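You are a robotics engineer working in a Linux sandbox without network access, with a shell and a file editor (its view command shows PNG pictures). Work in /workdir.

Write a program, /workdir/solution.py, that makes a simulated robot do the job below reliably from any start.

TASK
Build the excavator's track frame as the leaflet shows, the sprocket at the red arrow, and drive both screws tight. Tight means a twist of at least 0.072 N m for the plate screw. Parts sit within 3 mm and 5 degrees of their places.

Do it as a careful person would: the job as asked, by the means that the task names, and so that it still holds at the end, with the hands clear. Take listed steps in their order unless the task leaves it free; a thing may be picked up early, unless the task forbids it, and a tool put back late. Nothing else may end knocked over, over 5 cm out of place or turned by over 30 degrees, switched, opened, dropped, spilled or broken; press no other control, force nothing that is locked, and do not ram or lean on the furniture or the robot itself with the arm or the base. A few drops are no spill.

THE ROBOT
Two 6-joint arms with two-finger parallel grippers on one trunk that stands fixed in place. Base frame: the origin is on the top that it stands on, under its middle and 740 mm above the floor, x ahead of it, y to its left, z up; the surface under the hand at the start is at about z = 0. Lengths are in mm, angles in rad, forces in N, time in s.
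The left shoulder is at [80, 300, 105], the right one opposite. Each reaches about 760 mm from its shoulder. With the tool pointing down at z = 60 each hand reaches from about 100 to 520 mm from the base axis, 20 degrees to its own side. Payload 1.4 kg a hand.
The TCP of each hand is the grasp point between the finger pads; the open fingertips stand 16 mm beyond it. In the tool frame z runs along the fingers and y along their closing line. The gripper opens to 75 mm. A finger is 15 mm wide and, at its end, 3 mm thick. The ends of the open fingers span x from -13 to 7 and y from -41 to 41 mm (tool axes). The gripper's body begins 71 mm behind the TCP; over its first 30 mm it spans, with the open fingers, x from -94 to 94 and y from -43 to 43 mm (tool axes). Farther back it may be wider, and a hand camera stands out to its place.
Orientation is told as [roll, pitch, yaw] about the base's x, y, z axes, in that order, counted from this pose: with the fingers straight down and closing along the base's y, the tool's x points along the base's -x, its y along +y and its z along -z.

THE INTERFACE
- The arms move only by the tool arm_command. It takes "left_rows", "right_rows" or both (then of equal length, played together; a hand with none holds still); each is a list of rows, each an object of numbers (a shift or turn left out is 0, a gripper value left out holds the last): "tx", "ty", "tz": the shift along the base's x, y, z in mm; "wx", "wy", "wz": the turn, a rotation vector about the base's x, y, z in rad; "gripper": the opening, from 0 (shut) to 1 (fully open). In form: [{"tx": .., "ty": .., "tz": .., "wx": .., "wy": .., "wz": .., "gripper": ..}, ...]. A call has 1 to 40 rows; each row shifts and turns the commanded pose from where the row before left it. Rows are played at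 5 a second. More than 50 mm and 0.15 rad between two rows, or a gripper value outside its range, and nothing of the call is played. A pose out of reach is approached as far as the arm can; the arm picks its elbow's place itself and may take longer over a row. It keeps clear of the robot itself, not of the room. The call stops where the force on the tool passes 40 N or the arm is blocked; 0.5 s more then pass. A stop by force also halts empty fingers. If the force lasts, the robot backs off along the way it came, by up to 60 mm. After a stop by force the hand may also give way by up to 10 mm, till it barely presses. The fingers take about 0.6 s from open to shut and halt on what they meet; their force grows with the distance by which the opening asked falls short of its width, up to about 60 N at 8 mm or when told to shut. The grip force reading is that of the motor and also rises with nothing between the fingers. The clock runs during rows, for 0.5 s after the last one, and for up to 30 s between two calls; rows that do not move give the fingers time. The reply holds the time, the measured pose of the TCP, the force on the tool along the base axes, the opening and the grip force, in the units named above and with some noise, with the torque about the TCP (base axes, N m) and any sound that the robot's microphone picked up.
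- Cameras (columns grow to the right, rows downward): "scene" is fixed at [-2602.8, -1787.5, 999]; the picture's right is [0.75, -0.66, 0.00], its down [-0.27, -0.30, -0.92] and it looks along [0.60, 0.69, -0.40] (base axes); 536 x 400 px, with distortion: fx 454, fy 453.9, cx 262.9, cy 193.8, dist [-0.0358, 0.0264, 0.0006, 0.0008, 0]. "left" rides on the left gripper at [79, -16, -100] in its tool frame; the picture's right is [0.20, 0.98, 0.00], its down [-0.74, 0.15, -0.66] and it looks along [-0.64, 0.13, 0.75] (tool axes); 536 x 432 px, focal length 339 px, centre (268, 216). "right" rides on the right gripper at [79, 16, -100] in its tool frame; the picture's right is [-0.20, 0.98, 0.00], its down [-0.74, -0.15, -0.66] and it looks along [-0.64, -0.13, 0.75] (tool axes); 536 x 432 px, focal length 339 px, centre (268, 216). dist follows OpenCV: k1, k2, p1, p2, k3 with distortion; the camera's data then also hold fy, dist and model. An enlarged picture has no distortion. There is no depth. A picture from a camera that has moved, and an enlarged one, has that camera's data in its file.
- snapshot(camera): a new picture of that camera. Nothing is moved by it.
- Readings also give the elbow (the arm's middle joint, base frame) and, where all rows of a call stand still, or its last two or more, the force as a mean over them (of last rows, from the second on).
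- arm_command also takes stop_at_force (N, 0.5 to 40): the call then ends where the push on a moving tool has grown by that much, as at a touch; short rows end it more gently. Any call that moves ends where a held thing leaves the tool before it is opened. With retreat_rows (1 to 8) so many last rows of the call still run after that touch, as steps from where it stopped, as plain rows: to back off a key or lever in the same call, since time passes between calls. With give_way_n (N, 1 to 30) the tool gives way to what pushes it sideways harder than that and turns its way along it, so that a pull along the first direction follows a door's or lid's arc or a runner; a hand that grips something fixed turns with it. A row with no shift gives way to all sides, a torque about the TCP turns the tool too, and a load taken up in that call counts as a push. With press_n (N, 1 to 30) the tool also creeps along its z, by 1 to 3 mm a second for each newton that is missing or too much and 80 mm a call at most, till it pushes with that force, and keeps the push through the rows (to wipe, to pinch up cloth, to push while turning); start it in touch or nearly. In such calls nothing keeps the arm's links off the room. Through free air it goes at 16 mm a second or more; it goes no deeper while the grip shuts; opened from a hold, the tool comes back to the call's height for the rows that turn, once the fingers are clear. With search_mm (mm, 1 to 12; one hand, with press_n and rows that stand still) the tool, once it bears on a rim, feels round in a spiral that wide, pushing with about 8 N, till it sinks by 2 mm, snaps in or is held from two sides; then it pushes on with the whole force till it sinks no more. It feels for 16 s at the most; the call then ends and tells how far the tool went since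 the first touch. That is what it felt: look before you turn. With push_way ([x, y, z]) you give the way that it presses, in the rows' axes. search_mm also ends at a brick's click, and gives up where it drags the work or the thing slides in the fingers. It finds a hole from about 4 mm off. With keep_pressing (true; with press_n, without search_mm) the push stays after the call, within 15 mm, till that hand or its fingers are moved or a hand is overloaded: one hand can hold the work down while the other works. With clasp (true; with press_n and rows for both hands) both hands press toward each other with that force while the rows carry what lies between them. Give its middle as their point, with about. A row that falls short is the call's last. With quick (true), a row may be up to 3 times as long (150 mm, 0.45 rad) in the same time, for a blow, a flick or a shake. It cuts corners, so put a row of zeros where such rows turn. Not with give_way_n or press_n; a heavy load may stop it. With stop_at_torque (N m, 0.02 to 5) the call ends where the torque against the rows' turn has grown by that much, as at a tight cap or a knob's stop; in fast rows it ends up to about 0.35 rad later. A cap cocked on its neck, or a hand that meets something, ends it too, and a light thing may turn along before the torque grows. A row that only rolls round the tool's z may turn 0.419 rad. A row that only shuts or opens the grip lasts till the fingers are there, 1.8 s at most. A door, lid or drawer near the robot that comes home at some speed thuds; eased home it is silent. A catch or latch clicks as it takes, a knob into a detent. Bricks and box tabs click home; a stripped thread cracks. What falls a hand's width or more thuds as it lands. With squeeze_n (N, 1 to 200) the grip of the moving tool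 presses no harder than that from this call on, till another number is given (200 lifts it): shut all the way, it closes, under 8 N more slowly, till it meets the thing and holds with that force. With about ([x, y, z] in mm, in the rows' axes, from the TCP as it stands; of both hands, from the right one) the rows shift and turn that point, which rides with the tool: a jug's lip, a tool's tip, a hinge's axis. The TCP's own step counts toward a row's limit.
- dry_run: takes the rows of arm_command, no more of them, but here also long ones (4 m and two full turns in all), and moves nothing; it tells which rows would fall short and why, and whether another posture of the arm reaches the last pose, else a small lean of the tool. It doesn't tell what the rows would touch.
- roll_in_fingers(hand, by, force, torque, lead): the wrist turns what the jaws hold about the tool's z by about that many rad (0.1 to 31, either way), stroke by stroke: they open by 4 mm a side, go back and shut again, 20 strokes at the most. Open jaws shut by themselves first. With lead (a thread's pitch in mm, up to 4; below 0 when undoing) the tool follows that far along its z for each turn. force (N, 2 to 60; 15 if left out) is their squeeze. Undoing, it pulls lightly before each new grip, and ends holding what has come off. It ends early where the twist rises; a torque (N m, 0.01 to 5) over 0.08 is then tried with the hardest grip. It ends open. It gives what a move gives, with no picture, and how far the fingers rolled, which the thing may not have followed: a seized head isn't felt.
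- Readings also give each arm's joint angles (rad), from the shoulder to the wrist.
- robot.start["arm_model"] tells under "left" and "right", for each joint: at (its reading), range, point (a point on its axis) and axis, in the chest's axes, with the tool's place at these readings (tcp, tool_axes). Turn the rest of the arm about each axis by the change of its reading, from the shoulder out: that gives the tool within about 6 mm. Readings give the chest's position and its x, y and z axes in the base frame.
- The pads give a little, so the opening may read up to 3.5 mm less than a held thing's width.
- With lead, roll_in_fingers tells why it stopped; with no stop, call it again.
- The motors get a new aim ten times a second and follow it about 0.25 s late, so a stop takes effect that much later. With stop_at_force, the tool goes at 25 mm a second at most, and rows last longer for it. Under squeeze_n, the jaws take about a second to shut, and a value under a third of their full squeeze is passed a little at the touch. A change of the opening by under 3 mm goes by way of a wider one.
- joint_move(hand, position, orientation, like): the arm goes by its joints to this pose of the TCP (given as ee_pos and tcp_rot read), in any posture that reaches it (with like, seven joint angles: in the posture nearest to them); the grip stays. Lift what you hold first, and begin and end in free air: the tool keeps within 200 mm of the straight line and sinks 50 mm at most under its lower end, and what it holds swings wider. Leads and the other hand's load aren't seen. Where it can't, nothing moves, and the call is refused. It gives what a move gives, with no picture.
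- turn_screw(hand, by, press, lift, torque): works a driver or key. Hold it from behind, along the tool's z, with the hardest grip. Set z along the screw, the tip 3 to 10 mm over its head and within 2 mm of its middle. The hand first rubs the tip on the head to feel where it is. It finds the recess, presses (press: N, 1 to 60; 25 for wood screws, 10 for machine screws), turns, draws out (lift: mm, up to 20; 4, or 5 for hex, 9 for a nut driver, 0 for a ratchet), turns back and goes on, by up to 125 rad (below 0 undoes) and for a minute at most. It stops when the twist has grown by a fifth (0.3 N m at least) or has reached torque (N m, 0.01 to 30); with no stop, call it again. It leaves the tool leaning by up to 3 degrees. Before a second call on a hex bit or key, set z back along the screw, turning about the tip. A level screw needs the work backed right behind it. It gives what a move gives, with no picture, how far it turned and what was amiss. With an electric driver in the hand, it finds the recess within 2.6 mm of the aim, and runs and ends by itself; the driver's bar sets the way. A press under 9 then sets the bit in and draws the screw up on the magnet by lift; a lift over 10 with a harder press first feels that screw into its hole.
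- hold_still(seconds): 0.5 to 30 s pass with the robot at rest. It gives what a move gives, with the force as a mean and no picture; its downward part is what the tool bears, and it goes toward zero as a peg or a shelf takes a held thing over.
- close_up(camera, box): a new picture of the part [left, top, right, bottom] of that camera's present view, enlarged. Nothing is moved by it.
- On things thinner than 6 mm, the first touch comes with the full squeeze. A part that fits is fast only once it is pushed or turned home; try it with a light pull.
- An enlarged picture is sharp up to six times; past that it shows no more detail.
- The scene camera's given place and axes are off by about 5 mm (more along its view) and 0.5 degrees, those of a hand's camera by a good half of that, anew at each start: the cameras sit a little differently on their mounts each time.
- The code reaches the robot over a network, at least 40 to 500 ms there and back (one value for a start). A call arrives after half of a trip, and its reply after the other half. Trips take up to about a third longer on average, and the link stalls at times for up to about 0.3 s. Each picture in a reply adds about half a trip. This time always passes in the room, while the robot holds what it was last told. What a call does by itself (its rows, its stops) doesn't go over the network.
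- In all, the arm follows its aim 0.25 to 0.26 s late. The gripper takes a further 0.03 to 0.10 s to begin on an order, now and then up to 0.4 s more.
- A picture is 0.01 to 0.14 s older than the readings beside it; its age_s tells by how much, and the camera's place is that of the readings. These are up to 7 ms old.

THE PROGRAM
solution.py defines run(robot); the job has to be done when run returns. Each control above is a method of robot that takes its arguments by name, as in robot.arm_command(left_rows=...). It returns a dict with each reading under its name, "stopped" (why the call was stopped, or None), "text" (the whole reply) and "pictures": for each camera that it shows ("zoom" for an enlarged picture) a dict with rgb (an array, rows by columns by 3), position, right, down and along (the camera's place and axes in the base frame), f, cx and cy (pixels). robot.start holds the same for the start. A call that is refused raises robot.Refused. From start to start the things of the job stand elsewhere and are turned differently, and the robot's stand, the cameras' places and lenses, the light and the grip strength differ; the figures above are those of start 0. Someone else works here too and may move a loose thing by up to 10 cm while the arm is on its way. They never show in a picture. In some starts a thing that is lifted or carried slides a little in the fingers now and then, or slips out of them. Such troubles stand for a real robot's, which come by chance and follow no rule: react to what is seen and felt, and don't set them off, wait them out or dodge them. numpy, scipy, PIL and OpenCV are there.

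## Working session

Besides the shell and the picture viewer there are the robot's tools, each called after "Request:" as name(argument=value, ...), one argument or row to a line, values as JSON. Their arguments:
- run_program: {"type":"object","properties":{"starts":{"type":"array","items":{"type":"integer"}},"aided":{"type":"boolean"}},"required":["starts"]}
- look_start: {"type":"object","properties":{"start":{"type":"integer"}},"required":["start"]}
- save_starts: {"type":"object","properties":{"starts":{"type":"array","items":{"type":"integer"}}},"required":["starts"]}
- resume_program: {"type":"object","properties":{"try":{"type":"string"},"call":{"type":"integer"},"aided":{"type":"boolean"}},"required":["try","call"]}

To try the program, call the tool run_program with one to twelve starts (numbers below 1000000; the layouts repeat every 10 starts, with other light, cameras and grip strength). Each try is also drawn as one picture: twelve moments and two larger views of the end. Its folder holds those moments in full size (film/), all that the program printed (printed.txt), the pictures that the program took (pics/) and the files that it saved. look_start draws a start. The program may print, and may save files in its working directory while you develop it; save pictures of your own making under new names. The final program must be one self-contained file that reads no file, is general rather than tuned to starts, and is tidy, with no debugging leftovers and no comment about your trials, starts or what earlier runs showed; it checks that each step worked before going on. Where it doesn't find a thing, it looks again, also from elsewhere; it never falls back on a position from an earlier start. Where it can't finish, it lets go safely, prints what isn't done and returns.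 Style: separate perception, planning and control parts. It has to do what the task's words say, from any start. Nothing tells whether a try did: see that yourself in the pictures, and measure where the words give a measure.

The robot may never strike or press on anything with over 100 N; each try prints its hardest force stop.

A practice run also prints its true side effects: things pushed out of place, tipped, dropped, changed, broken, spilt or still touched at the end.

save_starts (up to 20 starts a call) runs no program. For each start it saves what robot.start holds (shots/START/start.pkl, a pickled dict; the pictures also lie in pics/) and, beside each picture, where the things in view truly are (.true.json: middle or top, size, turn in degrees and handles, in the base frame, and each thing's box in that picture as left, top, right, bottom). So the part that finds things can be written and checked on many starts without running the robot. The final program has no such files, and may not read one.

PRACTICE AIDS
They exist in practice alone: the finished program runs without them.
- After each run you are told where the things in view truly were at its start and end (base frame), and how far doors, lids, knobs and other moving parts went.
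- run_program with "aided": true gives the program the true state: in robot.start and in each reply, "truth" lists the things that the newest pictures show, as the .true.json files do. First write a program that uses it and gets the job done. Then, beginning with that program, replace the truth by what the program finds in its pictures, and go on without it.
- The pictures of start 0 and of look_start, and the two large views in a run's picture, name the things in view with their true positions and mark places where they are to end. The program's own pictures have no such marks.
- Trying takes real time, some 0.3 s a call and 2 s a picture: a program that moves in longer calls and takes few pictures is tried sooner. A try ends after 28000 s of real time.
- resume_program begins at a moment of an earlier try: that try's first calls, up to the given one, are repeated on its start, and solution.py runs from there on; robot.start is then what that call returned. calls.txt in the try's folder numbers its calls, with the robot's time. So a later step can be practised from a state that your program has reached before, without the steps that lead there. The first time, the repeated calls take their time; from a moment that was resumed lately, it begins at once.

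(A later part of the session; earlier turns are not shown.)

View /tmp/a.png

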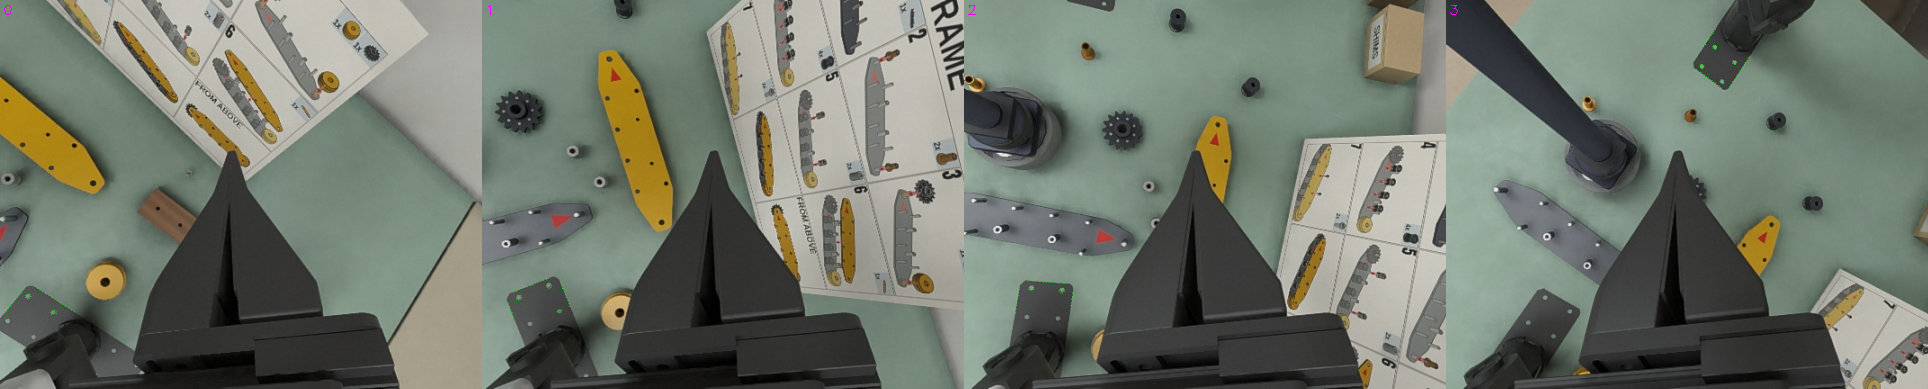

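```bash
cd /workdir; ls; ls src dev; wc -l src/*.py; cat src/a_geometry.py src/b_shapes.py
```

```text
dev
pics
runs
shots
solution.py
src
start0
dev:
__pycache__
arm20.pkl
ba.py
cal20.pkl
conv7.py
dv.py
dv_old.py
errm.py
errm2.py
geo.py
geo1.pkl
geo2.pkl
geo2.py
geo3.py
kin.py
lay.py
layouts.pkl
lib0.py
mont.py
poses0.pkl
poses3.pkl
s7.pkl
sh.py
src_old
sv.py
t1.py
t10.py
t11.py
t12.py
t13.py
t14.py
t15.py
t16.py
t17.py
t2.py
t3.py
t4.py
t5.py
t6.py
t7.py
t8.py
t9.py
truecam.py
vis0.py

src:
__pycache__
a_geometry.py
b_shapes.py
c_arm.py
d_fit.py
e_scene.py
f_plan.py
g_hand.py
h_bench.py
  118 src/a_geometry.py
  285 src/b_shapes.py
  143 src/c_arm.py
  275 src/d_fit.py
  197 src/e_scene.py
  262 src/f_plan.py
  177 src/g_hand.py
  191 src/h_bench.py
 1648 total
"""Builds the excavator's track frame as its leaflet shows and drives both screws tight.

Parts of this file: geometry, the known shapes, the arm model, perception, planning, control, the job.
Lengths are in mm and angles in rad.  A pose is a 4 x 4 matrix.
"""
import itertools
from dataclasses import dataclass, field
from functools import cache, cached_property

import cv2
import numpy as np
from scipy.optimize import least_squares
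from scipy.spatial import ConvexHull
from scipy.spatial.transform import Rotation

# ======================================================================================================
# Geometry
# ======================================================================================================

UP = np.array([0.0, 0.0, 1.0])
FINGERS_DOWN = np.diag([-1.0, 1.0, -1.0])


def unit(v):
    return v / np.maximum(np.linalg.norm(v, axis=-1, keepdims=True), 1e-12)


def norm(v):
    return float(np.linalg.norm(v))


def wrap(angle):
    return (angle + np.pi) % (2 * np.pi) - np.pi


def cross(a, b):
    return np.array([a[1] * b[2] - a[2] * b[1], a[2] * b[0] - a[0] * b[2], a[0] * b[1] - a[1] * b[0]])


def turn(vector):
    """The rotation matrix of a rotation vector."""
    x, y, z = vector
    angle = (x * x + y * y + z * z) ** 0.5
    if angle < 1e-12:
        return np.eye(3)
    k = np.array([[0, -z, y], [z, 0, -x], [-y, x, 0]]) / angle
    return np.eye(3) + np.sin(angle) * k + (1 - np.cos(angle)) * k @ k


def turn_of(matrix):
    """The rotation vector of a rotation matrix."""
    return Rotation.from_matrix(matrix[:3, :3]).as_rotvec()


def turn_between(a, b):
    """The least rotation that takes direction a to direction b."""
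    axis = cross(a, b)
    return turn(unit(axis) * np.arctan2(norm(axis), np.dot(a, b)))


def pose(position=(0, 0, 0), rotation=None):
    result = np.eye(4)
    result[:3, 3] = position
    if rotation is not None:
        result[:3, :3] = rotation
    return result


def flat_pose(x, y, yaw=0.0, z=0.0):
    return pose((x, y, z), turn((0, 0, yaw)))


def inverse(p):
    return pose(-p[:3, :3].T @ p[:3, 3], p[:3, :3].T)


def apply(p, points):
    return np.asarray(points, float) @ p[:3, :3].T + p[:3, 3]


def shifted(p, shift):
    return pose(p[:3, 3] + shift, p[:3, :3])


def turned_about(point, rotation):
    return pose(point - rotation @ point, rotation)


def nudged(p, step):
    """The pose shifted by step[:3] and turned about its own origin by step[3:]."""
    return pose(p[:3, 3] + step[:3], turn(step[3:]) @ p[:3, :3])


def difference(a, b):
    """The step that nudges pose b onto pose a."""
    return np.concatenate([a[:3, 3] - b[:3, 3], turn_of(a[:3, :3] @ b[:3, :3].T)])


def yaw_of(p):
    return float(np.arctan2(p[1, 0], p[0, 0]))


def lean_of(p):
    return float(np.arccos(np.clip(p[2, 2], -1, 1)))


def heading(angle):
    return np.array([np.cos(angle), np.sin(angle), 0.0])


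def hand_rotation(yaw, tilt=0.0):
    """Fingers down and closing level, the camera facing along yaw, the tips swung forward by tilt."""
    return turn((0, 0, yaw)) @ turn((0, -tilt, 0)) @ FINGERS_DOWN


def upright(part, point, axis=UP):
    """The part's pose with its foot at the point, turned as little as possible to stand along the axis."""
    return pose(point, turn_between(part[:3, 2], axis) @ part[:3, :3])
from a_geometry import *
# ======================================================================================================
# The known shapes: the edges that a camera sees of each, and the solids with which it hides other things
# ======================================================================================================


def line_edge(a, b, count, inset=0.0):
    """Points along a straight edge, each with its tangent: rows of six numbers."""
    a, b = np.array(a, float), np.array(b, float)
    along = unit(b - a)
    steps = inset + (norm(b - a) - 2 * inset) * (np.arange(count) + 0.5) / count
    return np.hstack([a + steps[:, None] * along, np.tile(along, (count, 1))])


def circle_edge(x, y, z, radius, count):
    angle = 2 * np.pi * (np.arange(count) + 0.5) / count
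    c, s, zero = np.cos(angle), np.sin(angle), np.zeros(count)
    return np.column_stack([x + radius * c, y + radius * s, z + zero, -s, c, zero])


@dataclass
class Cylinder:
    radius: float
    bottom: float
    top: float
    x: float = 0.0
    y: float = 0.0

    @property
    def hull(self):
        return np.vstack([circle_edge(self.x, self.y, z, self.radius, 16)[:, :3] for z in (self.bottom, self.top)])

    def hides(self, points, eye, margin):
        rays = eye - points
        rise = np.where(np.abs(rays[:, 2]) < 1e-6, 1e-6, rays[:, 2])
        ends = (np.array([[self.bottom - margin], [self.top + margin]]) - points[:, 2]) / rise
        first, last = np.maximum(ends.min(0), 0), np.minimum(ends.max(0), 1)
        offset = points[:, :2] - (self.x, self.y)
        nearest = -(offset * rays[:, :2]).sum(1) / np.maximum((rays[:, :2] ** 2).sum(1), 1e-9)
        closest = offset + rays[:, :2] * np.clip(nearest, first, np.maximum(first, last))[:, None]
        return (first < last) & (np.linalg.norm(closest, axis=1) < self.radius + margin)


class Convex:
    def __init__(self, corners):
        self.corners = np.array(corners, float)
        self.planes = np.unique(ConvexHull(self.corners).equations.round(6), axis=0)

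    @classmethod
    def box(cls, xs, ys, zs):
        return cls(list(itertools.product(xs, ys, zs)))

    def distance(self, points):
        """A lower bound of the distance from the solid; negative inside."""
        return (points @ self.planes[:, :3].T + self.planes[:, 3]).max(-1)

    def hides(self, points, eye, margin):
        start = points @ self.planes[:, :3].T + self.planes[:, 3] - margin
        slope = (eye - points) @ self.planes[:, :3].T
        crossing = -start / np.where(np.abs(slope) < 1e-9, 1e-9, slope)
        first = np.where(slope < -1e-9, crossing, 0).max(1)
        last = np.where(slope > -1e-9, crossing, 1).min(1)
        return np.maximum(first, 0) < np.minimum(last, 1)


def unhidden(edges, eye, solids, margin):
    seen = np.ones(len(edges), bool)
    for solid in solids:
        seen &= ~solid.hides(edges[:, :3], eye, margin)
    return seen


def prism_edges(sides, bottom, top, eye, spacing, inset):
    """The silhouette of upright walls, each given by its two corners in counterclockwise order."""
    edges = []
    for a, b in sides:
        facing = np.dot(eye[:2] - a, (b[1] - a[1], a[0] - b[0])) > 0
        z = bottom if facing else top
        edges.append(line_edge((*a, z), (*b, z), int(norm(b - a) / spacing) + 1, inset))
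    return edges


class Turned:
    """A part made on a lathe, standing on its z axis.

    steps are its stacked cylinders and marks further circles on its top; held with the fingertips at grip_level
    it is grip_width wide.  Fallen over, it rests on the two rims (radius, z) of rests_on.
    """
    turns = (0.0,)

    def __init__(self, name, steps, marks, grip_level, grip_width, rests_on=None):
        self.name, self.marks, self.rests_on = name, marks, rests_on
        self.grip_level, self.grip_width = grip_level, grip_width
        self.solids = [Cylinder(*step) for step in steps]
        self.radius = max(solid.radius for solid in self.solids)
        self.height = max(z for _, z in marks)

    @property
    def hull(self):
        return Cylinder(self.radius, 0, self.height).hull

    @property
    def lying(self):
        """Its pose when it has fallen over along x, or None for a part that doesn't stay so."""
        if self.rests_on is None:
            return None
        (low_radius, low), (high_radius, high) = self.rests_on
        rotation = turn((0, np.arctan2(high - low, high_radius - low_radius), 0))
        return pose(-(rotation @ (low_radius, 0, low))[2] * UP, rotation)

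    def round_edges(self, eye, solids):
        edges = [circle_edge(0, 0, z, radius, 24) for radius, z in self.marks]
        radii = [0] + [solid.radius for solid in solids] + [0]
        for below, solid, above in zip(radii, solids, radii[2:]):
            count = 36 if solid.radius < 20 else 56
            edges += [circle_edge(0, 0, z, solid.radius, count)
                      for z, neighbour in ((solid.bottom, below), (solid.top, above)) if neighbour < solid.radius]
            graze = np.arccos(min(1.0, solid.radius / max(norm(eye[:2]), 1e-6)))
            for side in (-graze, graze):
                foot = heading(np.arctan2(eye[1], eye[0]) + side) * solid.radius
                edges.append(line_edge(foot + solid.bottom * UP, foot + solid.top * UP,
                                       int(round(solid.top - solid.bottom)) // 2 + 1))
        return edges

    def edges(self, eye):
        edges = np.vstack(self.round_edges(eye, self.solids))
        return edges[unhidden(edges, eye, self.solids, -0.08)]


class Sprocket(Turned):
    turns = np.radians(np.arange(-12, 12, 2.4))
    tooth = np.array([(23.5, -3.4), (29, -1.1), (29, 1.1), (23.5, 3.4)])

    def __init__(self):
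        super().__init__("drive sprocket", [(23, 5, 11), (12, 11, 19.5)], [(6.95, 20), (6.25, 19.3)], 14, 24)
        self.radius = 29.0
        teeth = [self.tooth @ turn(UP * angle)[:2, :2] for angle in np.radians(np.arange(0, 360, 24))]
        self.sides = [side for tooth in teeth for side in zip(tooth, tooth[1:])]

    def edges(self, eye):
        edges = np.vstack(self.round_edges(eye, self.solids[1:]) + prism_edges(self.sides, 5, 10.8, eye, 2.5, 0.3))
        return edges[unhidden(edges, eye, self.solids, -0.08)]


BUSH = Turned("axle bush", [(9.5, 0, 3), (6, 3, 22.2)], [(4.75, 23), (4.2, 22.45)], 9, 12, [(9.5, 3), (6, 22.2)])
TRACK_ROLLER = Turned("track roller", [(12, 0.4, 2.9), (10.2, 2.9, 20), (12, 20, 22.5)], [(4, 23), (3.3, 22.3)],
                      10, 24, [(12, 0.4), (12, 22.5)])
CARRIER_ROLLER = Turned("carrier roller", [(8, 0.4, 8), (7, 8, 15), (8, 15, 22.5)], [(7.5, 23), (4, 23), (3.3, 22.3)],
                        10, 16, [(8, 0.4), (8, 22.5)])
IDLER = Turned("idler wheel", [(24, 0.4, 7), (26.5, 7, 13), (24, 13, 19.6)], [(6.95, 20), (6.25, 19.3)], 4, 53)
SPROCKET = Sprocket()
SCREW = Turned("plate screw", [(2.5, 0.5, 12), (4.6, 12, 14.8)], [(3.7, 15.7), (2.9, 15.7)], 9.5, 9,
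               [(2.5, 0.5), (4.6, 12)])
PARTS = [BUSH, TRACK_ROLLER, CARRIER_ROLLER, IDLER, SPROCKET, SCREW]

OUTLINE = np.array([(-88, -28), (88, -28), (134, -13), (134, 9), (80, 28), (-80, 28), (-134, 9), (-134, -13)], float)
ARROW = np.array([(-111, -2), (-83.5, -12), (-83.5, 8)])
AXLES = [(-122, -2), (122, -2)]
TRACK_PINS = [(-69, -21), (-23, -21), (23, -21), (69, -21)]
CARRIER_PINS = [(-70, 21), (70, 21)]
POSTS = [(-30, 10), (36, 10)]
REST_LEVEL, PLATE_WIDTH, SCREW_PITCH, SCREW_TRAVEL = 14.0, 56.0, 0.8, 5.0
SHEET, FLANGE, POST_TOP, PIN_TOP, AXLE_TOP, PLATE_THICKNESS = 5.0, 3.0, 29.0, 33.2, 36.0, 4.0


def sheet_rim(spacing):
    """Points around the outline of frame and side plate."""
    corners = np.column_stack([OUTLINE, np.zeros(len(OUTLINE))])
    return np.vstack([line_edge(a, b, int(norm(b - a) / spacing) + 1)[:, :3] for a, b in zip(corners, np.roll(corners, -1, 0))])


def sheet_edges(eye, bottom, top, face):
    """The outline that frame and side plate share, and the red arrow on the face of both."""
    edges = prism_edges(zip(OUTLINE, np.roll(OUTLINE, -1, 0)), bottom, top, eye, 3.5, 5)
    return edges + [line_edge((*a, face), (*b, face), 10, 2.5) for a, b in zip(ARROW, np.roll(ARROW, -1, 0))]


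def sheet_hull(top):
    return np.array([(*corner, z) for corner in OUTLINE for z in (0, top)])


class Frame:
    """The track frame, with the parts on it that hide some of its edges."""
    name, radius = "track frame", 134.0
    pins = ([Cylinder(4.0, SHEET, 34.7, *at) for at in AXLES]
            + [Cylinder(2.95, SHEET, 31.95, *at) for at in TRACK_PINS + CARRIER_PINS]
            + [Cylinder(4.9, SHEET, 28.5, *at) for at in POSTS])

    def __init__(self, seats=()):
        self.parts = [Cylinder(seat.shape.radius, seat.level, seat.level + seat.shape.height, *seat.at) for seat in seats]
        self.solids = self.pins + self.parts
        self.hull = np.vstack([sheet_hull(SHEET)] + [solid.hull for solid in self.solids])

    def edges(self, eye):
        sheet = np.vstack(sheet_edges(eye, 0.7, 4.7, SHEET))
        tops = np.vstack([circle_edge(pin.x, pin.y, pin.top, pin.radius, 14) for pin in self.pins]
                         + [circle_edge(*at, 28.5, 2.2, 10) for at in POSTS])
        return np.vstack([sheet[unhidden(sheet, eye, self.solids, 1.0)], tops[unhidden(tops, eye, self.parts, 0.3)]])


class Plate:
    name, radius = "side plate", 134.0
    hull = sheet_hull(PLATE_THICKNESS)
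    solids = [Convex(hull)]
    holes = [(at, 4.3) for at in AXLES] + [(at, 3.4) for at in TRACK_PINS + CARRIER_PINS] + [(at, 2.8) for at in POSTS]

    def edges(self, eye):
        rims = [circle_edge(*at, PLATE_THICKNESS, radius, 14) for at, radius in self.holes]
        return np.vstack(sheet_edges(eye, 0, PLATE_THICKNESS, PLATE_THICKNESS) + rims)


class ArmFoot:
    """The sheet by which an arm is fixed to the table, with the arm's base on it."""
    radius = 100.0

    def edges(self, eye):
        sides = [line_edge((x, -90, 3), (x, 90, 3), 40) for x in (-35, 35)]
        ends = [line_edge((-25, y, 3), (25, y, 3), 14) for y in (-100, 100)]
        holes = [circle_edge(x, y, 3, 3.3, 8) for x in (-20, 20) for y in (-90, -50, 50, 90)]
        edges = np.vstack(sides + ends + holes)
        return edges[unhidden(edges, eye, [Cylinder(42, 0, 140)], 0)]


class Fingertips:
    """The outline of the ends of both fingers when they are fully open, in the tool's frame."""
    lines = [((5, 0, 15.8), (-5.5, 0, 16), 5), ((-6, 0, 15.3), (-15, 0, 6), 8), ((5, 0, 15.6), (5, 1, 15.6), 1),
             ((5, 1.3, 16.2), (5, 2.3, 16.2), 2), ((5, 3.1, 14.8), (5, 7.5, -9), 16)]

    def edges(self, eye):
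        return np.vstack([line_edge(*(np.add(end, (0, FULL_OPENING / 2, 0)) * (1, side, 1) for end in (a, b)), count)
                          for side in (-1, 1) for a, b, count in self.lines])


FRAME, PLATE, ARM_FOOT, FINGERTIPS = Frame(), Plate(), ArmFoot(), Fingertips()
FULL_OPENING = 75.0


@dataclass(eq=False)
class Seat:
    """Where on the frame a part belongs, and the levels of the pin's top and of the tightest place that it goes over."""
    shape: Turned
    at: tuple
    level: float
    pin_top: float
    entry: float

    @property
    def pose(self):
        return flat_pose(*self.at, z=self.level)


@dataclass(eq=False)
class Thing:
    shape: object
    pose: np.ndarray

    @property
    def hull(self):
        return apply(self.pose, self.shape.hull)

    @property
    def middle(self):
        return self.hull.mean(0)

    @property
    def lies(self):
        """Whether it has fallen over."""
        return lean_of(self.pose) > 0.7


# In the leaflet's order; the first axle is the one at the red arrow.
SEATS = ([Seat(BUSH, at, SHEET, AXLE_TOP, AXLE_TOP) for at in AXLES]
         + [Seat(shape, at, SHEET + FLANGE, AXLE_TOP, SHEET + BUSH.height) for shape, at in zip((SPROCKET, IDLER), AXLES)]
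         + [Seat(TRACK_ROLLER, at, SHEET, PIN_TOP, PIN_TOP) for at in TRACK_PINS]
         + [Seat(CARRIER_ROLLER, at, SHEET, PIN_TOP, PIN_TOP) for at in CARRIER_PINS])


@cache
def gripper_solids(opening):
    """Both fingers, each in two pieces, and the gripper's body, in the tool's frame."""
    sections = [(16.5, -5.5, 5, 3), (6, -15, 6, 4.7), (-10, -22, 6, 8), (-58, -44, 6, 34)]
    fingers = [Convex([(x, side * (opening / 2 + y), z) for z, back, front, thick in piece
                       for x in (back, front) for y in (0, thick)])
               for side in (-1, 1) for piece in (sections[:3], sections[2:])]
    return fingers + [Convex.box((-75, 6), (-90, 90), (-100, -56))]
```

```bash
cd /workdir; cat src/c_arm.py src/d_fit.py
```

```text
from a_geometry import *
# ======================================================================================================
# The arm model
# ======================================================================================================

JOINTS = [0, 1, 3, 4, 5, 6]
FINGERTIP = np.array([0.0, 0.0, 16.0])


def read_tool(reply, side):
    angles = reply[side + "_tcp_rot"]
    return pose(reply[side + "_ee_pos"], Rotation.from_euler("xyz", angles).as_matrix() @ FINGERS_DOWN)


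def read_joints(reply, side):
    return np.array(reply[side + "_joint angles"])[JOINTS]


def read_camera(picture):
    axes = np.array([picture["right"], picture["down"], picture["along"]]).T
    return pose(picture["position"], Rotation.from_matrix(axes).as_matrix())


@dataclass
class Posture:
    """A point on and the direction of each joint's axis, and the torque that the arm's weight puts on it."""
    points: np.ndarray
    axes: np.ndarray
    torques: np.ndarray

    @property
    def leans(self):
        """To which side of its slack each joint is pressed, from -1 to 1."""
        return np.tanh(8 * self.torques)


class ArmModel:
    """An arm's kinematics, and what is known of the errors between its motor readings and where it really is."""

    OFFSET, GIVE, SLACK = slice(0, 6), slice(6, 12), slice(12, 18)
    BASE_TURN, BASE_SHIFT, TOOL_SHIFT, CAMERA_TURN = slice(18, 21), slice(21, 24), slice(24, 27), slice(27, 30)
    ERROR_SPREAD = np.r_[np.radians([2, 1.5, 1.5, 2.5, 2.5, 2.5]), np.radians([0.01, 0.06, 0.08, 0.3, 0.6, 0.8]),
                         np.radians([0.01, 0.1, 0.1, 0.15, 0.15, 0.15]), np.radians([0.5, 1.5, 0.01]), 8, 8, 0.7,
                         [1.5] * 3, [0.006] * 3]
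    USUAL_ERRORS = np.r_[np.zeros(6), np.radians([0, 0.06, 0.06, 0.45, 0.8, 0]), np.zeros(18)]

    def __init__(self, start, side):
        model = start["arm_model"][side]
        chest = pose(start["chest position"], np.array(start["chest axes"]).T)
        self.rest = np.array(model["at"])[JOINTS]
        self.low, self.high = np.array(model["range"])[JOINTS].T
        self.points = apply(chest, model["point"])[JOINTS]
        self.axes = unit(np.array(model["axis"])[JOINTS] @ chest[:3, :3].T)
        self.rest_tool = chest @ pose(model["tcp"], Rotation.from_matrix(np.array(model["tool_axes"]).T).as_matrix())
        self.base = self.points[0] * [1, 1, 0]
        self.sense = np.sign(self.axes[0, 2])
        self.given_mount = inverse(read_tool(start, side)) @ read_camera(start["pictures"][side])
        self.mount = self.given_mount
        self.errors = self.USUAL_ERRORS
        self.certainty = np.diag(1 / self.ERROR_SPREAD ** 2)

    def forward(self, q):
        """The tool's pose as it is read at these joint readings, and the joints' points and axes."""
        rotation, shift = np.eye(3), np.zeros(3)
        points, axes = np.empty((6, 3)), np.empty((6, 3))
        for i in range(6):
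            points[i], axes[i] = rotation @ self.points[i] + shift, rotation @ self.axes[i]
            rotation = rotation @ turn(self.axes[i] * (q[i] - self.rest[i]))
            shift = points[i] - rotation @ self.points[i]
        return pose(shift, rotation) @ self.rest_tool, points, axes

    def posture(self, q):
        tool, points, axes = self.forward(q)
        masses = np.array([(points[1] + points[2]) / 2, (points[2] + points[3]) / 2, points[4],
                           apply(tool, (-30, 0, -110))])
        weights = np.array([13.7, 9.8, 7.8, 8.8]) / 1000
        carried = np.array([1, 2, 4, 5]) >= np.arange(6)[:, None]
        arms = masses - points[:, None]
        moments = arms[..., 0] * axes[:, None, 1] - arms[..., 1] * axes[:, None, 0]
        return Posture(points, axes, (moments * carried) @ weights)

    def base_error(self):
        return shifted(turned_about(self.points[0], turn(self.errors[self.BASE_TURN])), self.errors[self.BASE_SHIFT])

    def joint_errors(self, posture):
        return self.errors[self.OFFSET] + self.errors[self.GIVE] * posture.torques + self.errors[self.SLACK] * posture.leans

    def bend(self, posture):
        motion = self.base_error()
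        for point, axis, angle in zip(posture.points, posture.axes, self.joint_errors(posture)):
            motion = motion @ turned_about(point, turn(axis * angle))
        return motion

    def real(self, posture, reading):
        """Where the tool is when it is read so."""
        return self.bend(posture) @ reading @ pose(self.errors[self.TOOL_SHIFT])

    def reading(self, posture, tool):
        """How the tool is read when it is there."""
        return inverse(self.bend(posture)) @ tool @ pose(-self.errors[self.TOOL_SHIFT])

    def real_at(self, q):
        return self.real(self.posture(q), self.forward(q)[0])

    @property
    def camera_on_tool(self):
        return turned_about(FINGERTIP, turn(self.errors[self.CAMERA_TURN])) @ self.mount

    def sensitivity(self, posture, tool, point):
        """How each error shifts and turns a thing that the camera sees at this point."""
        def about(centres, axes):
            return np.hstack([np.cross(axes, point - centres), axes])

        joints = about(posture.points, posture.axes)
        return np.vstack([joints, joints * posture.torques[:, None], joints * posture.leans[:, None],
                          about(self.points[0], np.eye(3)), np.eye(3, 6), tool[:3, :3].T @ np.eye(3, 6),
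                          about(apply(tool, FINGERTIP), tool[:3, :3].T)]).T

    def azimuth(self, point):
        return float(np.arctan2(point[1] - self.base[1], point[0] - self.base[0]))

    def radius(self, point):
        return norm(np.asarray(point)[:2] - self.base[:2])

    def solve(self, tool, near=None, margin=0.03):
        """The joint readings that really put the tool there, or None where it is out of reach."""
        tool = inverse(self.base_error()) @ tool @ pose(-self.errors[self.TOOL_SHIFT])
        if near is None:
            azimuth = self.azimuth(apply(tool, (-43, 0, -166)))
            roll = wrap(azimuth - np.arctan2(-tool[0, 1], tool[1, 1]))
            near = np.array([self.sense * azimuth, 0.4, 1.6, 1.0, np.pi / 2, self.sense * roll])
        q = np.array(near, float)
        weights = np.array([1, 1, 1, 200, 200, 200])
        for _ in range(20):
            now, points, axes = self.forward(q)
            miss = difference(tool, now) * weights
            if norm(miss) < 0.05:
                q = q - self.joint_errors(self.posture(q))
                return q if np.all((q > self.low + margin) & (q < self.high - margin)) else None
            jacobian = np.vstack([np.cross(axes, now[:3, 3] - points).T, 200 * axes.T])
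            step = np.linalg.solve(jacobian.T @ jacobian + np.eye(6), jacobian.T @ miss)
            q = np.clip(q + step * min(1, 0.6 / np.abs(step).max()), self.low - 0.3, self.high + 0.3)
        return None
from b_shapes import *
from c_arm import *
# ======================================================================================================
# Perception: fitting the known shapes to pictures
# ======================================================================================================

PICTURE_SIZE = np.array([536, 432])


class View:
    """A picture from a hand's camera, with what is needed to tell where that camera really was."""

    def __init__(self, picture, arm, q, opening):
        self.rgb = picture["rgb"]
        self.f = picture["f"]
        self.centre = np.array([picture["cx"], picture["cy"]]) - 0.5
        self.arm, self.opening = arm, opening
        self.posture = arm.posture(q)
        self.reading = read_camera(picture) @ inverse(arm.given_mount)
        lab = cv2.cvtColor(self.rgb.astype(np.float32) / 255, cv2.COLOR_RGB2Lab) * np.float32([1, 1.3, 1.3])
        self.lab = cv2.GaussianBlur(lab, (0, 0), 0.7)
        self.gripper = gripper_solids(round(opening))
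        self.update()

    def update(self):
        """Places the camera by the arm's present calibration."""
        self.tool = self.arm.real(self.posture, self.reading)
        self.camera = self.tool @ self.arm.camera_on_tool
        self.eye = self.camera[:3, 3]

    def pixels(self, points):
        local = (np.asarray(points, float) - self.eye) @ self.camera[:3, :3]
        return local[..., :2] / np.maximum(local[..., 2:], 1.0) * self.f + self.centre

    def rays(self, pixels):
        flat = (np.asarray(pixels, float) - self.centre) / self.f
        return unit(np.concatenate([flat, np.ones_like(flat[..., :1])], -1) @ self.camera[:3, :3].T)

    def on_level(self, pixels, z):
        rays = self.rays(pixels)
        return self.eye + rays * (z - self.eye[2]) / np.minimum(rays[..., 2:], -1e-3)

    def in_picture(self, pixels, border=3):
        return np.all((pixels > border) & (pixels < np.array(self.rgb.shape[1::-1]) - 1 - border), -1)

    def in_sight(self, points, others=(), margin=0.7):
        """Which points lie in the picture, hidden neither by the gripper nor by the other (shape, pose) things."""
        seen = self.in_picture(self.pixels(points))
        for solids, place in [(self.gripper, self.tool)] + [(shape.solids, place) for shape, place in others]:
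            back = inverse(place)
            seen &= unhidden(apply(back, points), apply(back, self.eye), solids, margin)
        return seen

    def outline(self, shape, place, others=()):
        """The shape's edge points as seen here: their places in the room and the picture, and their normals."""
        edges = shape.edges(apply(inverse(place), self.eye))
        points, tangents = apply(place, edges[:, :3]), edges[:, 3:] @ place[:3, :3].T
        if shape is not FINGERTIPS:
            seen = self.in_sight(points, others)
            points, tangents = points[seen], tangents[seen]
        pixels = self.pixels(points)
        return points, pixels, unit(self.pixels(points + 0.1 * tangents) - pixels)[:, ::-1] * (1, -1)

    def edge_peaks(self, pixels, normals, reach):
        """Along each normal: the offsets of the colour steps, and their strengths."""
        offsets = np.arange(-reach - 2, reach + 3)
        tangents = normals[:, ::-1] * (1, -1)
        grid = (pixels[:, None, None] + normals[:, None, None] * offsets[:, None, None]
                + tangents[:, None, None] * np.array([-1.3, 0, 1.3])[:, None])
        colours = cv2.remap(self.lab, grid.reshape(len(pixels), -1, 2).astype(np.float32), None, cv2.INTER_LINEAR,
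                            borderMode=cv2.BORDER_REPLICATE).reshape(len(pixels), len(offsets), 3, 3).mean(2)
        slope = np.linalg.norm(colours[:, 2:] - colours[:, :-2], axis=2) / 2
        before, at, after = slope[:, :-2], slope[:, 1:-1], slope[:, 2:]
        peak = (at >= before) & (at > after) & (at > 0.6)
        between = (before - after) / np.minimum(2 * (before - 2 * at + after), -1e-9)
        return offsets[2:-2] + np.where(peak, between, 0), np.where(peak, at, 0)

    @cached_property
    def edge_field(self):
        """Edge strength and direction at each pixel, as the two parts of a doubled angle."""
        lab = cv2.GaussianBlur(self.lab, (0, 0), 0.8)
        gx, gy = cv2.Sobel(lab, -1, 1, 0) / 8, cv2.Sobel(lab, -1, 0, 1) / 8
        xx, yy, xy = (gx * gx).sum(2), (gy * gy).sum(2), (gx * gy).sum(2)
        gain = 1 / (xx + yy + 1.5 ** 2)
        return [cv2.GaussianBlur(part * gain, (0, 0), 1.0) for part in (xx - yy, 2 * xy)]

    def match(self, pixels, normals, reach):
        """How well these edge points meet the picture's edges at each shift of up to reach pixels."""
        size = 2 * reach + 1
        pixels = pixels.round().astype(int)
        corner = pixels.min(0)
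        span = pixels.max(0) - corner + 1
        total = np.zeros((size, size), np.float32)
        weights = (normals[:, 0] ** 2 - normals[:, 1] ** 2, 2 * normals[:, 0] * normals[:, 1])
        for part, weight in zip(self.edge_field, weights):
            kernel = np.zeros(span[::-1], np.float32)
            np.add.at(kernel, tuple((pixels - corner).T[::-1]), weight)
            window = cv2.warpAffine(part, np.float32([[1, 0, reach - corner[0]], [0, 1, reach - corner[1]]]),
                                    tuple(int(n) for n in span + size - 1), flags=cv2.INTER_NEAREST)
            total += cv2.matchTemplate(window, kernel, cv2.TM_CCORR)
        return total / len(pixels)


@dataclass
class Fit:
    pose: np.ndarray
    share: float = 0.0
    count: int = 0
    information: np.ndarray = None

    @property
    def good(self):
        return self.share > 0.55 and self.count > 20


def search(view, shape, guess, reach, turns=(0.0,), scales=(1.0,), others=(), level=False):
    """The pose within reach (mm) of the guess at which the shape's edges best meet the picture's.

    The guess is swung about the camera, or with level it slides over the table; it is tried at each turn about
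    the line of sight (the upright, with level) and at each scale.
    """
    points = view.outline(shape, guess, others)[0]
    if len(points) < 10:
        return guess, 0.0
    middle = points.mean(0)
    sight = middle - view.eye
    reach = int(np.ceil(reach * view.f / norm(sight)))
    best = (guess, -1.0)
    for angle, scale in itertools.product(turns, scales):
        centre = view.eye + sight / scale
        tried = shifted(turned_about(middle, turn((UP if level else unit(sight)) * angle)) @ guess, centre - middle)
        points, pixels, normals = view.outline(shape, tried, others)
        if len(points) < 10:
            continue
        scores = view.match(pixels, normals, reach)
        row, column = np.unravel_index(scores.argmax(), scores.shape)
        if scores[row, column] > best[1]:
            pixel = view.pixels(centre) + (column - reach, row - reach)
            move = (pose(view.on_level(pixel, centre[2]) - centre) if level
                    else turned_about(view.eye, turn_between(unit(sight), view.rays(pixel))))
            best = (move @ tried, float(scores[row, column]))
    return best


def refine(views, shape, guess, spread, others=(), widths=(4, 2.5, 1.5, 1, 0.8), expected=None):
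    """Draws the shape's edges onto those in the pictures.

    spread tells how far (shifts and turns along the room's axes) the pose may lie from the expected one.
    """
    expected = guess if expected is None else expected
    prior = np.diag(1 / np.square(spread)) if np.ndim(spread) == 1 else np.linalg.inv(spread)
    place = guess
    for width in widths:
        rows, misses, strengths = [], [], []
        for view in views:
            points, pixels, normals = view.outline(shape, place, others)
            if not len(points):
                continue
            offsets, strength = view.edge_peaks(pixels, normals, int(2.5 * width) + 1)
            liking = np.sqrt(np.minimum(strength, 10)) * np.exp(-offsets ** 2 / (2 * (1.5 * width) ** 2))
            chosen = np.arange(len(points)), liking.argmax(1)
            local = (points - view.eye) @ view.camera[:3, :3]
            pull = np.column_stack([normals, -(normals * local[:, :2]).sum(1) / local[:, 2]])
            pull = (pull * view.f / local[:, 2:]) @ view.camera[:3, :3].T
            rows.append(np.hstack([pull, np.cross(points - place[:3, 3], pull)]))
            misses.append(offsets[chosen])
            strengths.append(strength[chosen])
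        if not rows:
            return Fit(guess, information=prior)
        jacobian, miss, strength = np.vstack(rows), np.concatenate(misses), np.concatenate(strengths)
        away, step = difference(place, expected), np.zeros(6)
        for _ in range(5):
            weight = np.minimum(strength, 3) / 3 / (1 + ((miss - jacobian @ step) / (0.7 * width + 0.3)) ** 2) ** 2
            information = jacobian.T @ (jacobian * weight[:, None])
            step = np.linalg.solve(information + prior, jacobian.T @ (weight * miss) - prior @ away)
        place = nudged(place, step)
    met = (np.abs(miss - jacobian @ step) < 1.2) & (strength > 0)
    return Fit(place, float(met.mean()), int(met.sum()), information)


def fit_sheet_freely(view, shape, guess, others=()):
    """The pose of the frame or the plate in a picture of an arm whose calibration can't be trusted yet."""
    spread = [20] * 3 + [0.1] * 3
    guess = search(view, shape, guess, 10 + 0.16 * norm(guess[:3, 3] - view.eye), np.radians(np.arange(-9, 10, 1.5)),
                   (0.9, 0.95, 1, 1.05, 1.1), others)[0]
    guess = refine([view], shape, guess, spread, others, (5, 3, 2, 1.2)).pose
    guess = search(view, shape, guess, 6, np.radians([-1, 0, 1]), (0.98, 1, 1.02), others)[0]
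    return refine([view], shape, guess, spread, others, (3, 2, 1.2, 0.8, 0.8))


def fit_lying(views, shape, guess, reach, turns, others=()):
    """The pose of a thing that rests level near the guess, searched in the first picture and refined in all."""
    guess = search(views[0], shape, guess, reach, turns, others=others, level=True)[0]
    return refine(views, shape, guess, [5, 5, 1.0, 0.006, 0.006, 0.1], others)


def fit_held(view, shape, guess, others=()):
    """The pose of a part between the fingers, where it may have slid or swung about their closing line."""
    across = view.tool[:3, 1]
    spread = np.zeros((6, 6))
    spread[:3, :3] = 2.0 ** 2 * np.eye(3) - (2.0 ** 2 - 0.5 ** 2) * np.outer(across, across)
    spread[3:, 3:] = 0.02 ** 2 * np.eye(3) + 0.04 ** 2 * np.outer(across, across) + np.outer(guess[:3, 2], guess[:3, 2])
    best = None
    for swing in (0, -0.15, 0.15, -0.3, 0.3):
        swung = turned_about(apply(guess, UP * shape.height * 0.7), turn(across * swing)) @ guess
        found = search(view, shape, swung, 5, others=others)[0]
        fit = refine([view], shape, found, spread, others, (5, 3.5, 2.5, 1.5, 1, 0.8), pose(found[:3, 3], swung[:3, :3]))
        if best is None or fit.share > best.share + 0.03:
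            best = fit
        if best.share > 0.8:
            break
    return best


def fit_on_pin(view, shape, seat, heights, others=()):
    """The pose of a part on a pin or in a hole, where it may be stuck at about one of these heights over its seat."""
    fits = []
    for height in heights:
        guess = shifted(seat, height * UP)
        found = search(view, shape, guess, 2.5, shape.turns, others=others, level=True)[0]
        fits.append(refine([view], shape, found, [0.4, 0.4, 3, 0.02, 0.02, 1], others, expected=pose(guess[:3, 3], found[:3, :3])))
        if fits[-1].share > 0.8:
            break
    return max(fits, key=lambda fit: fit.share)


def camera_mount(view):
    """The camera's pose on the tool, as a picture of the open fingertips shows it."""
    guess = search(view, FINGERTIPS, view.tool, 10, np.radians([-1, 0, 1]), np.arange(0.92, 1.09, 0.02))[0]
    fit = refine([view], FINGERTIPS, guess, [10] * 3 + [0.006] * 3, widths=(2, 1.2, 0.8, 0.8))
    return shifted(view.arm.mount, FINGERTIP - apply(inverse(view.tool) @ fit.pose, FINGERTIP))


class Sighting:
    """A thing's pose relative to the camera of one picture, and how sure that is."""

    def __init__(self, view, thing, fit):
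        self.view, self.thing = view, thing
        self.relative = inverse(view.camera) @ fit.pose
        centre, size = fit.pose[:3, 3], thing.shape.radius
        lever = np.eye(6)
        lever[:3, 3:] = np.cross(centre - apply(view.tool, (0, 0, -130)), np.eye(3)).T
        play = lever @ np.diag(np.square([0.25] * 3 + [0.002] * 3)) @ lever.T
        depth = np.r_[(centre - view.eye) * 0.15 / size, 0, 0, 0]
        lean = np.diag(np.square([0, 0, 0] + [0.4 / size] * 3))
        noise = np.linalg.inv(fit.information + 1e-4 * np.eye(6)) + play + np.outer(depth, depth) + lean
        self.whiten = np.linalg.inv(np.linalg.cholesky(noise))


def learn(arm, sightings, unmeasured):
    """Calibrates the arm by its sightings, and with it measures where the unmeasured things lie on their levels.

    Returns for each sighting how many standard deviations of it stay unexplained.
    """
    count, level_moves = len(arm.errors), np.eye(6)[:, [0, 1, 5]]
    prior = np.diag(np.r_[1 / arm.ERROR_SPREAD ** 2, [1e-6] * 3 * len(unmeasured)])
    for attempt in range(7):
        normal, gradient, unexplained = prior.copy(), prior[:, :count] @ (arm.USUAL_ERRORS - arm.errors), []
        for sighting in sightings:
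            view = sighting.view
            view.update()
            seen = view.camera @ sighting.relative
            miss = sighting.whiten @ difference(sighting.thing.pose, seen)
            jacobian = sighting.whiten @ np.hstack([arm.sensitivity(view.posture, view.tool, seen[:3, 3])]
                                                   + [-level_moves * (thing is sighting.thing) for thing in unmeasured])
            unexplained.append(norm(miss) / 6 ** 0.5)
            weight = 1 / (1 + (unexplained[-1] / 2.5) ** 2) if attempt > 1 else 1.0
            normal += weight * jacobian.T @ jacobian
            gradient += weight * jacobian.T @ miss
        step = np.linalg.solve(normal, gradient)
        arm.errors = arm.errors + step[:count]
        for thing, move in zip(unmeasured, step[count:].reshape(-1, 3)):
            thing.pose = nudged(thing.pose, level_moves @ move)
    arm.certainty = np.linalg.inv(np.linalg.inv(normal)[:count, :count])
    return np.array(unexplained)
```

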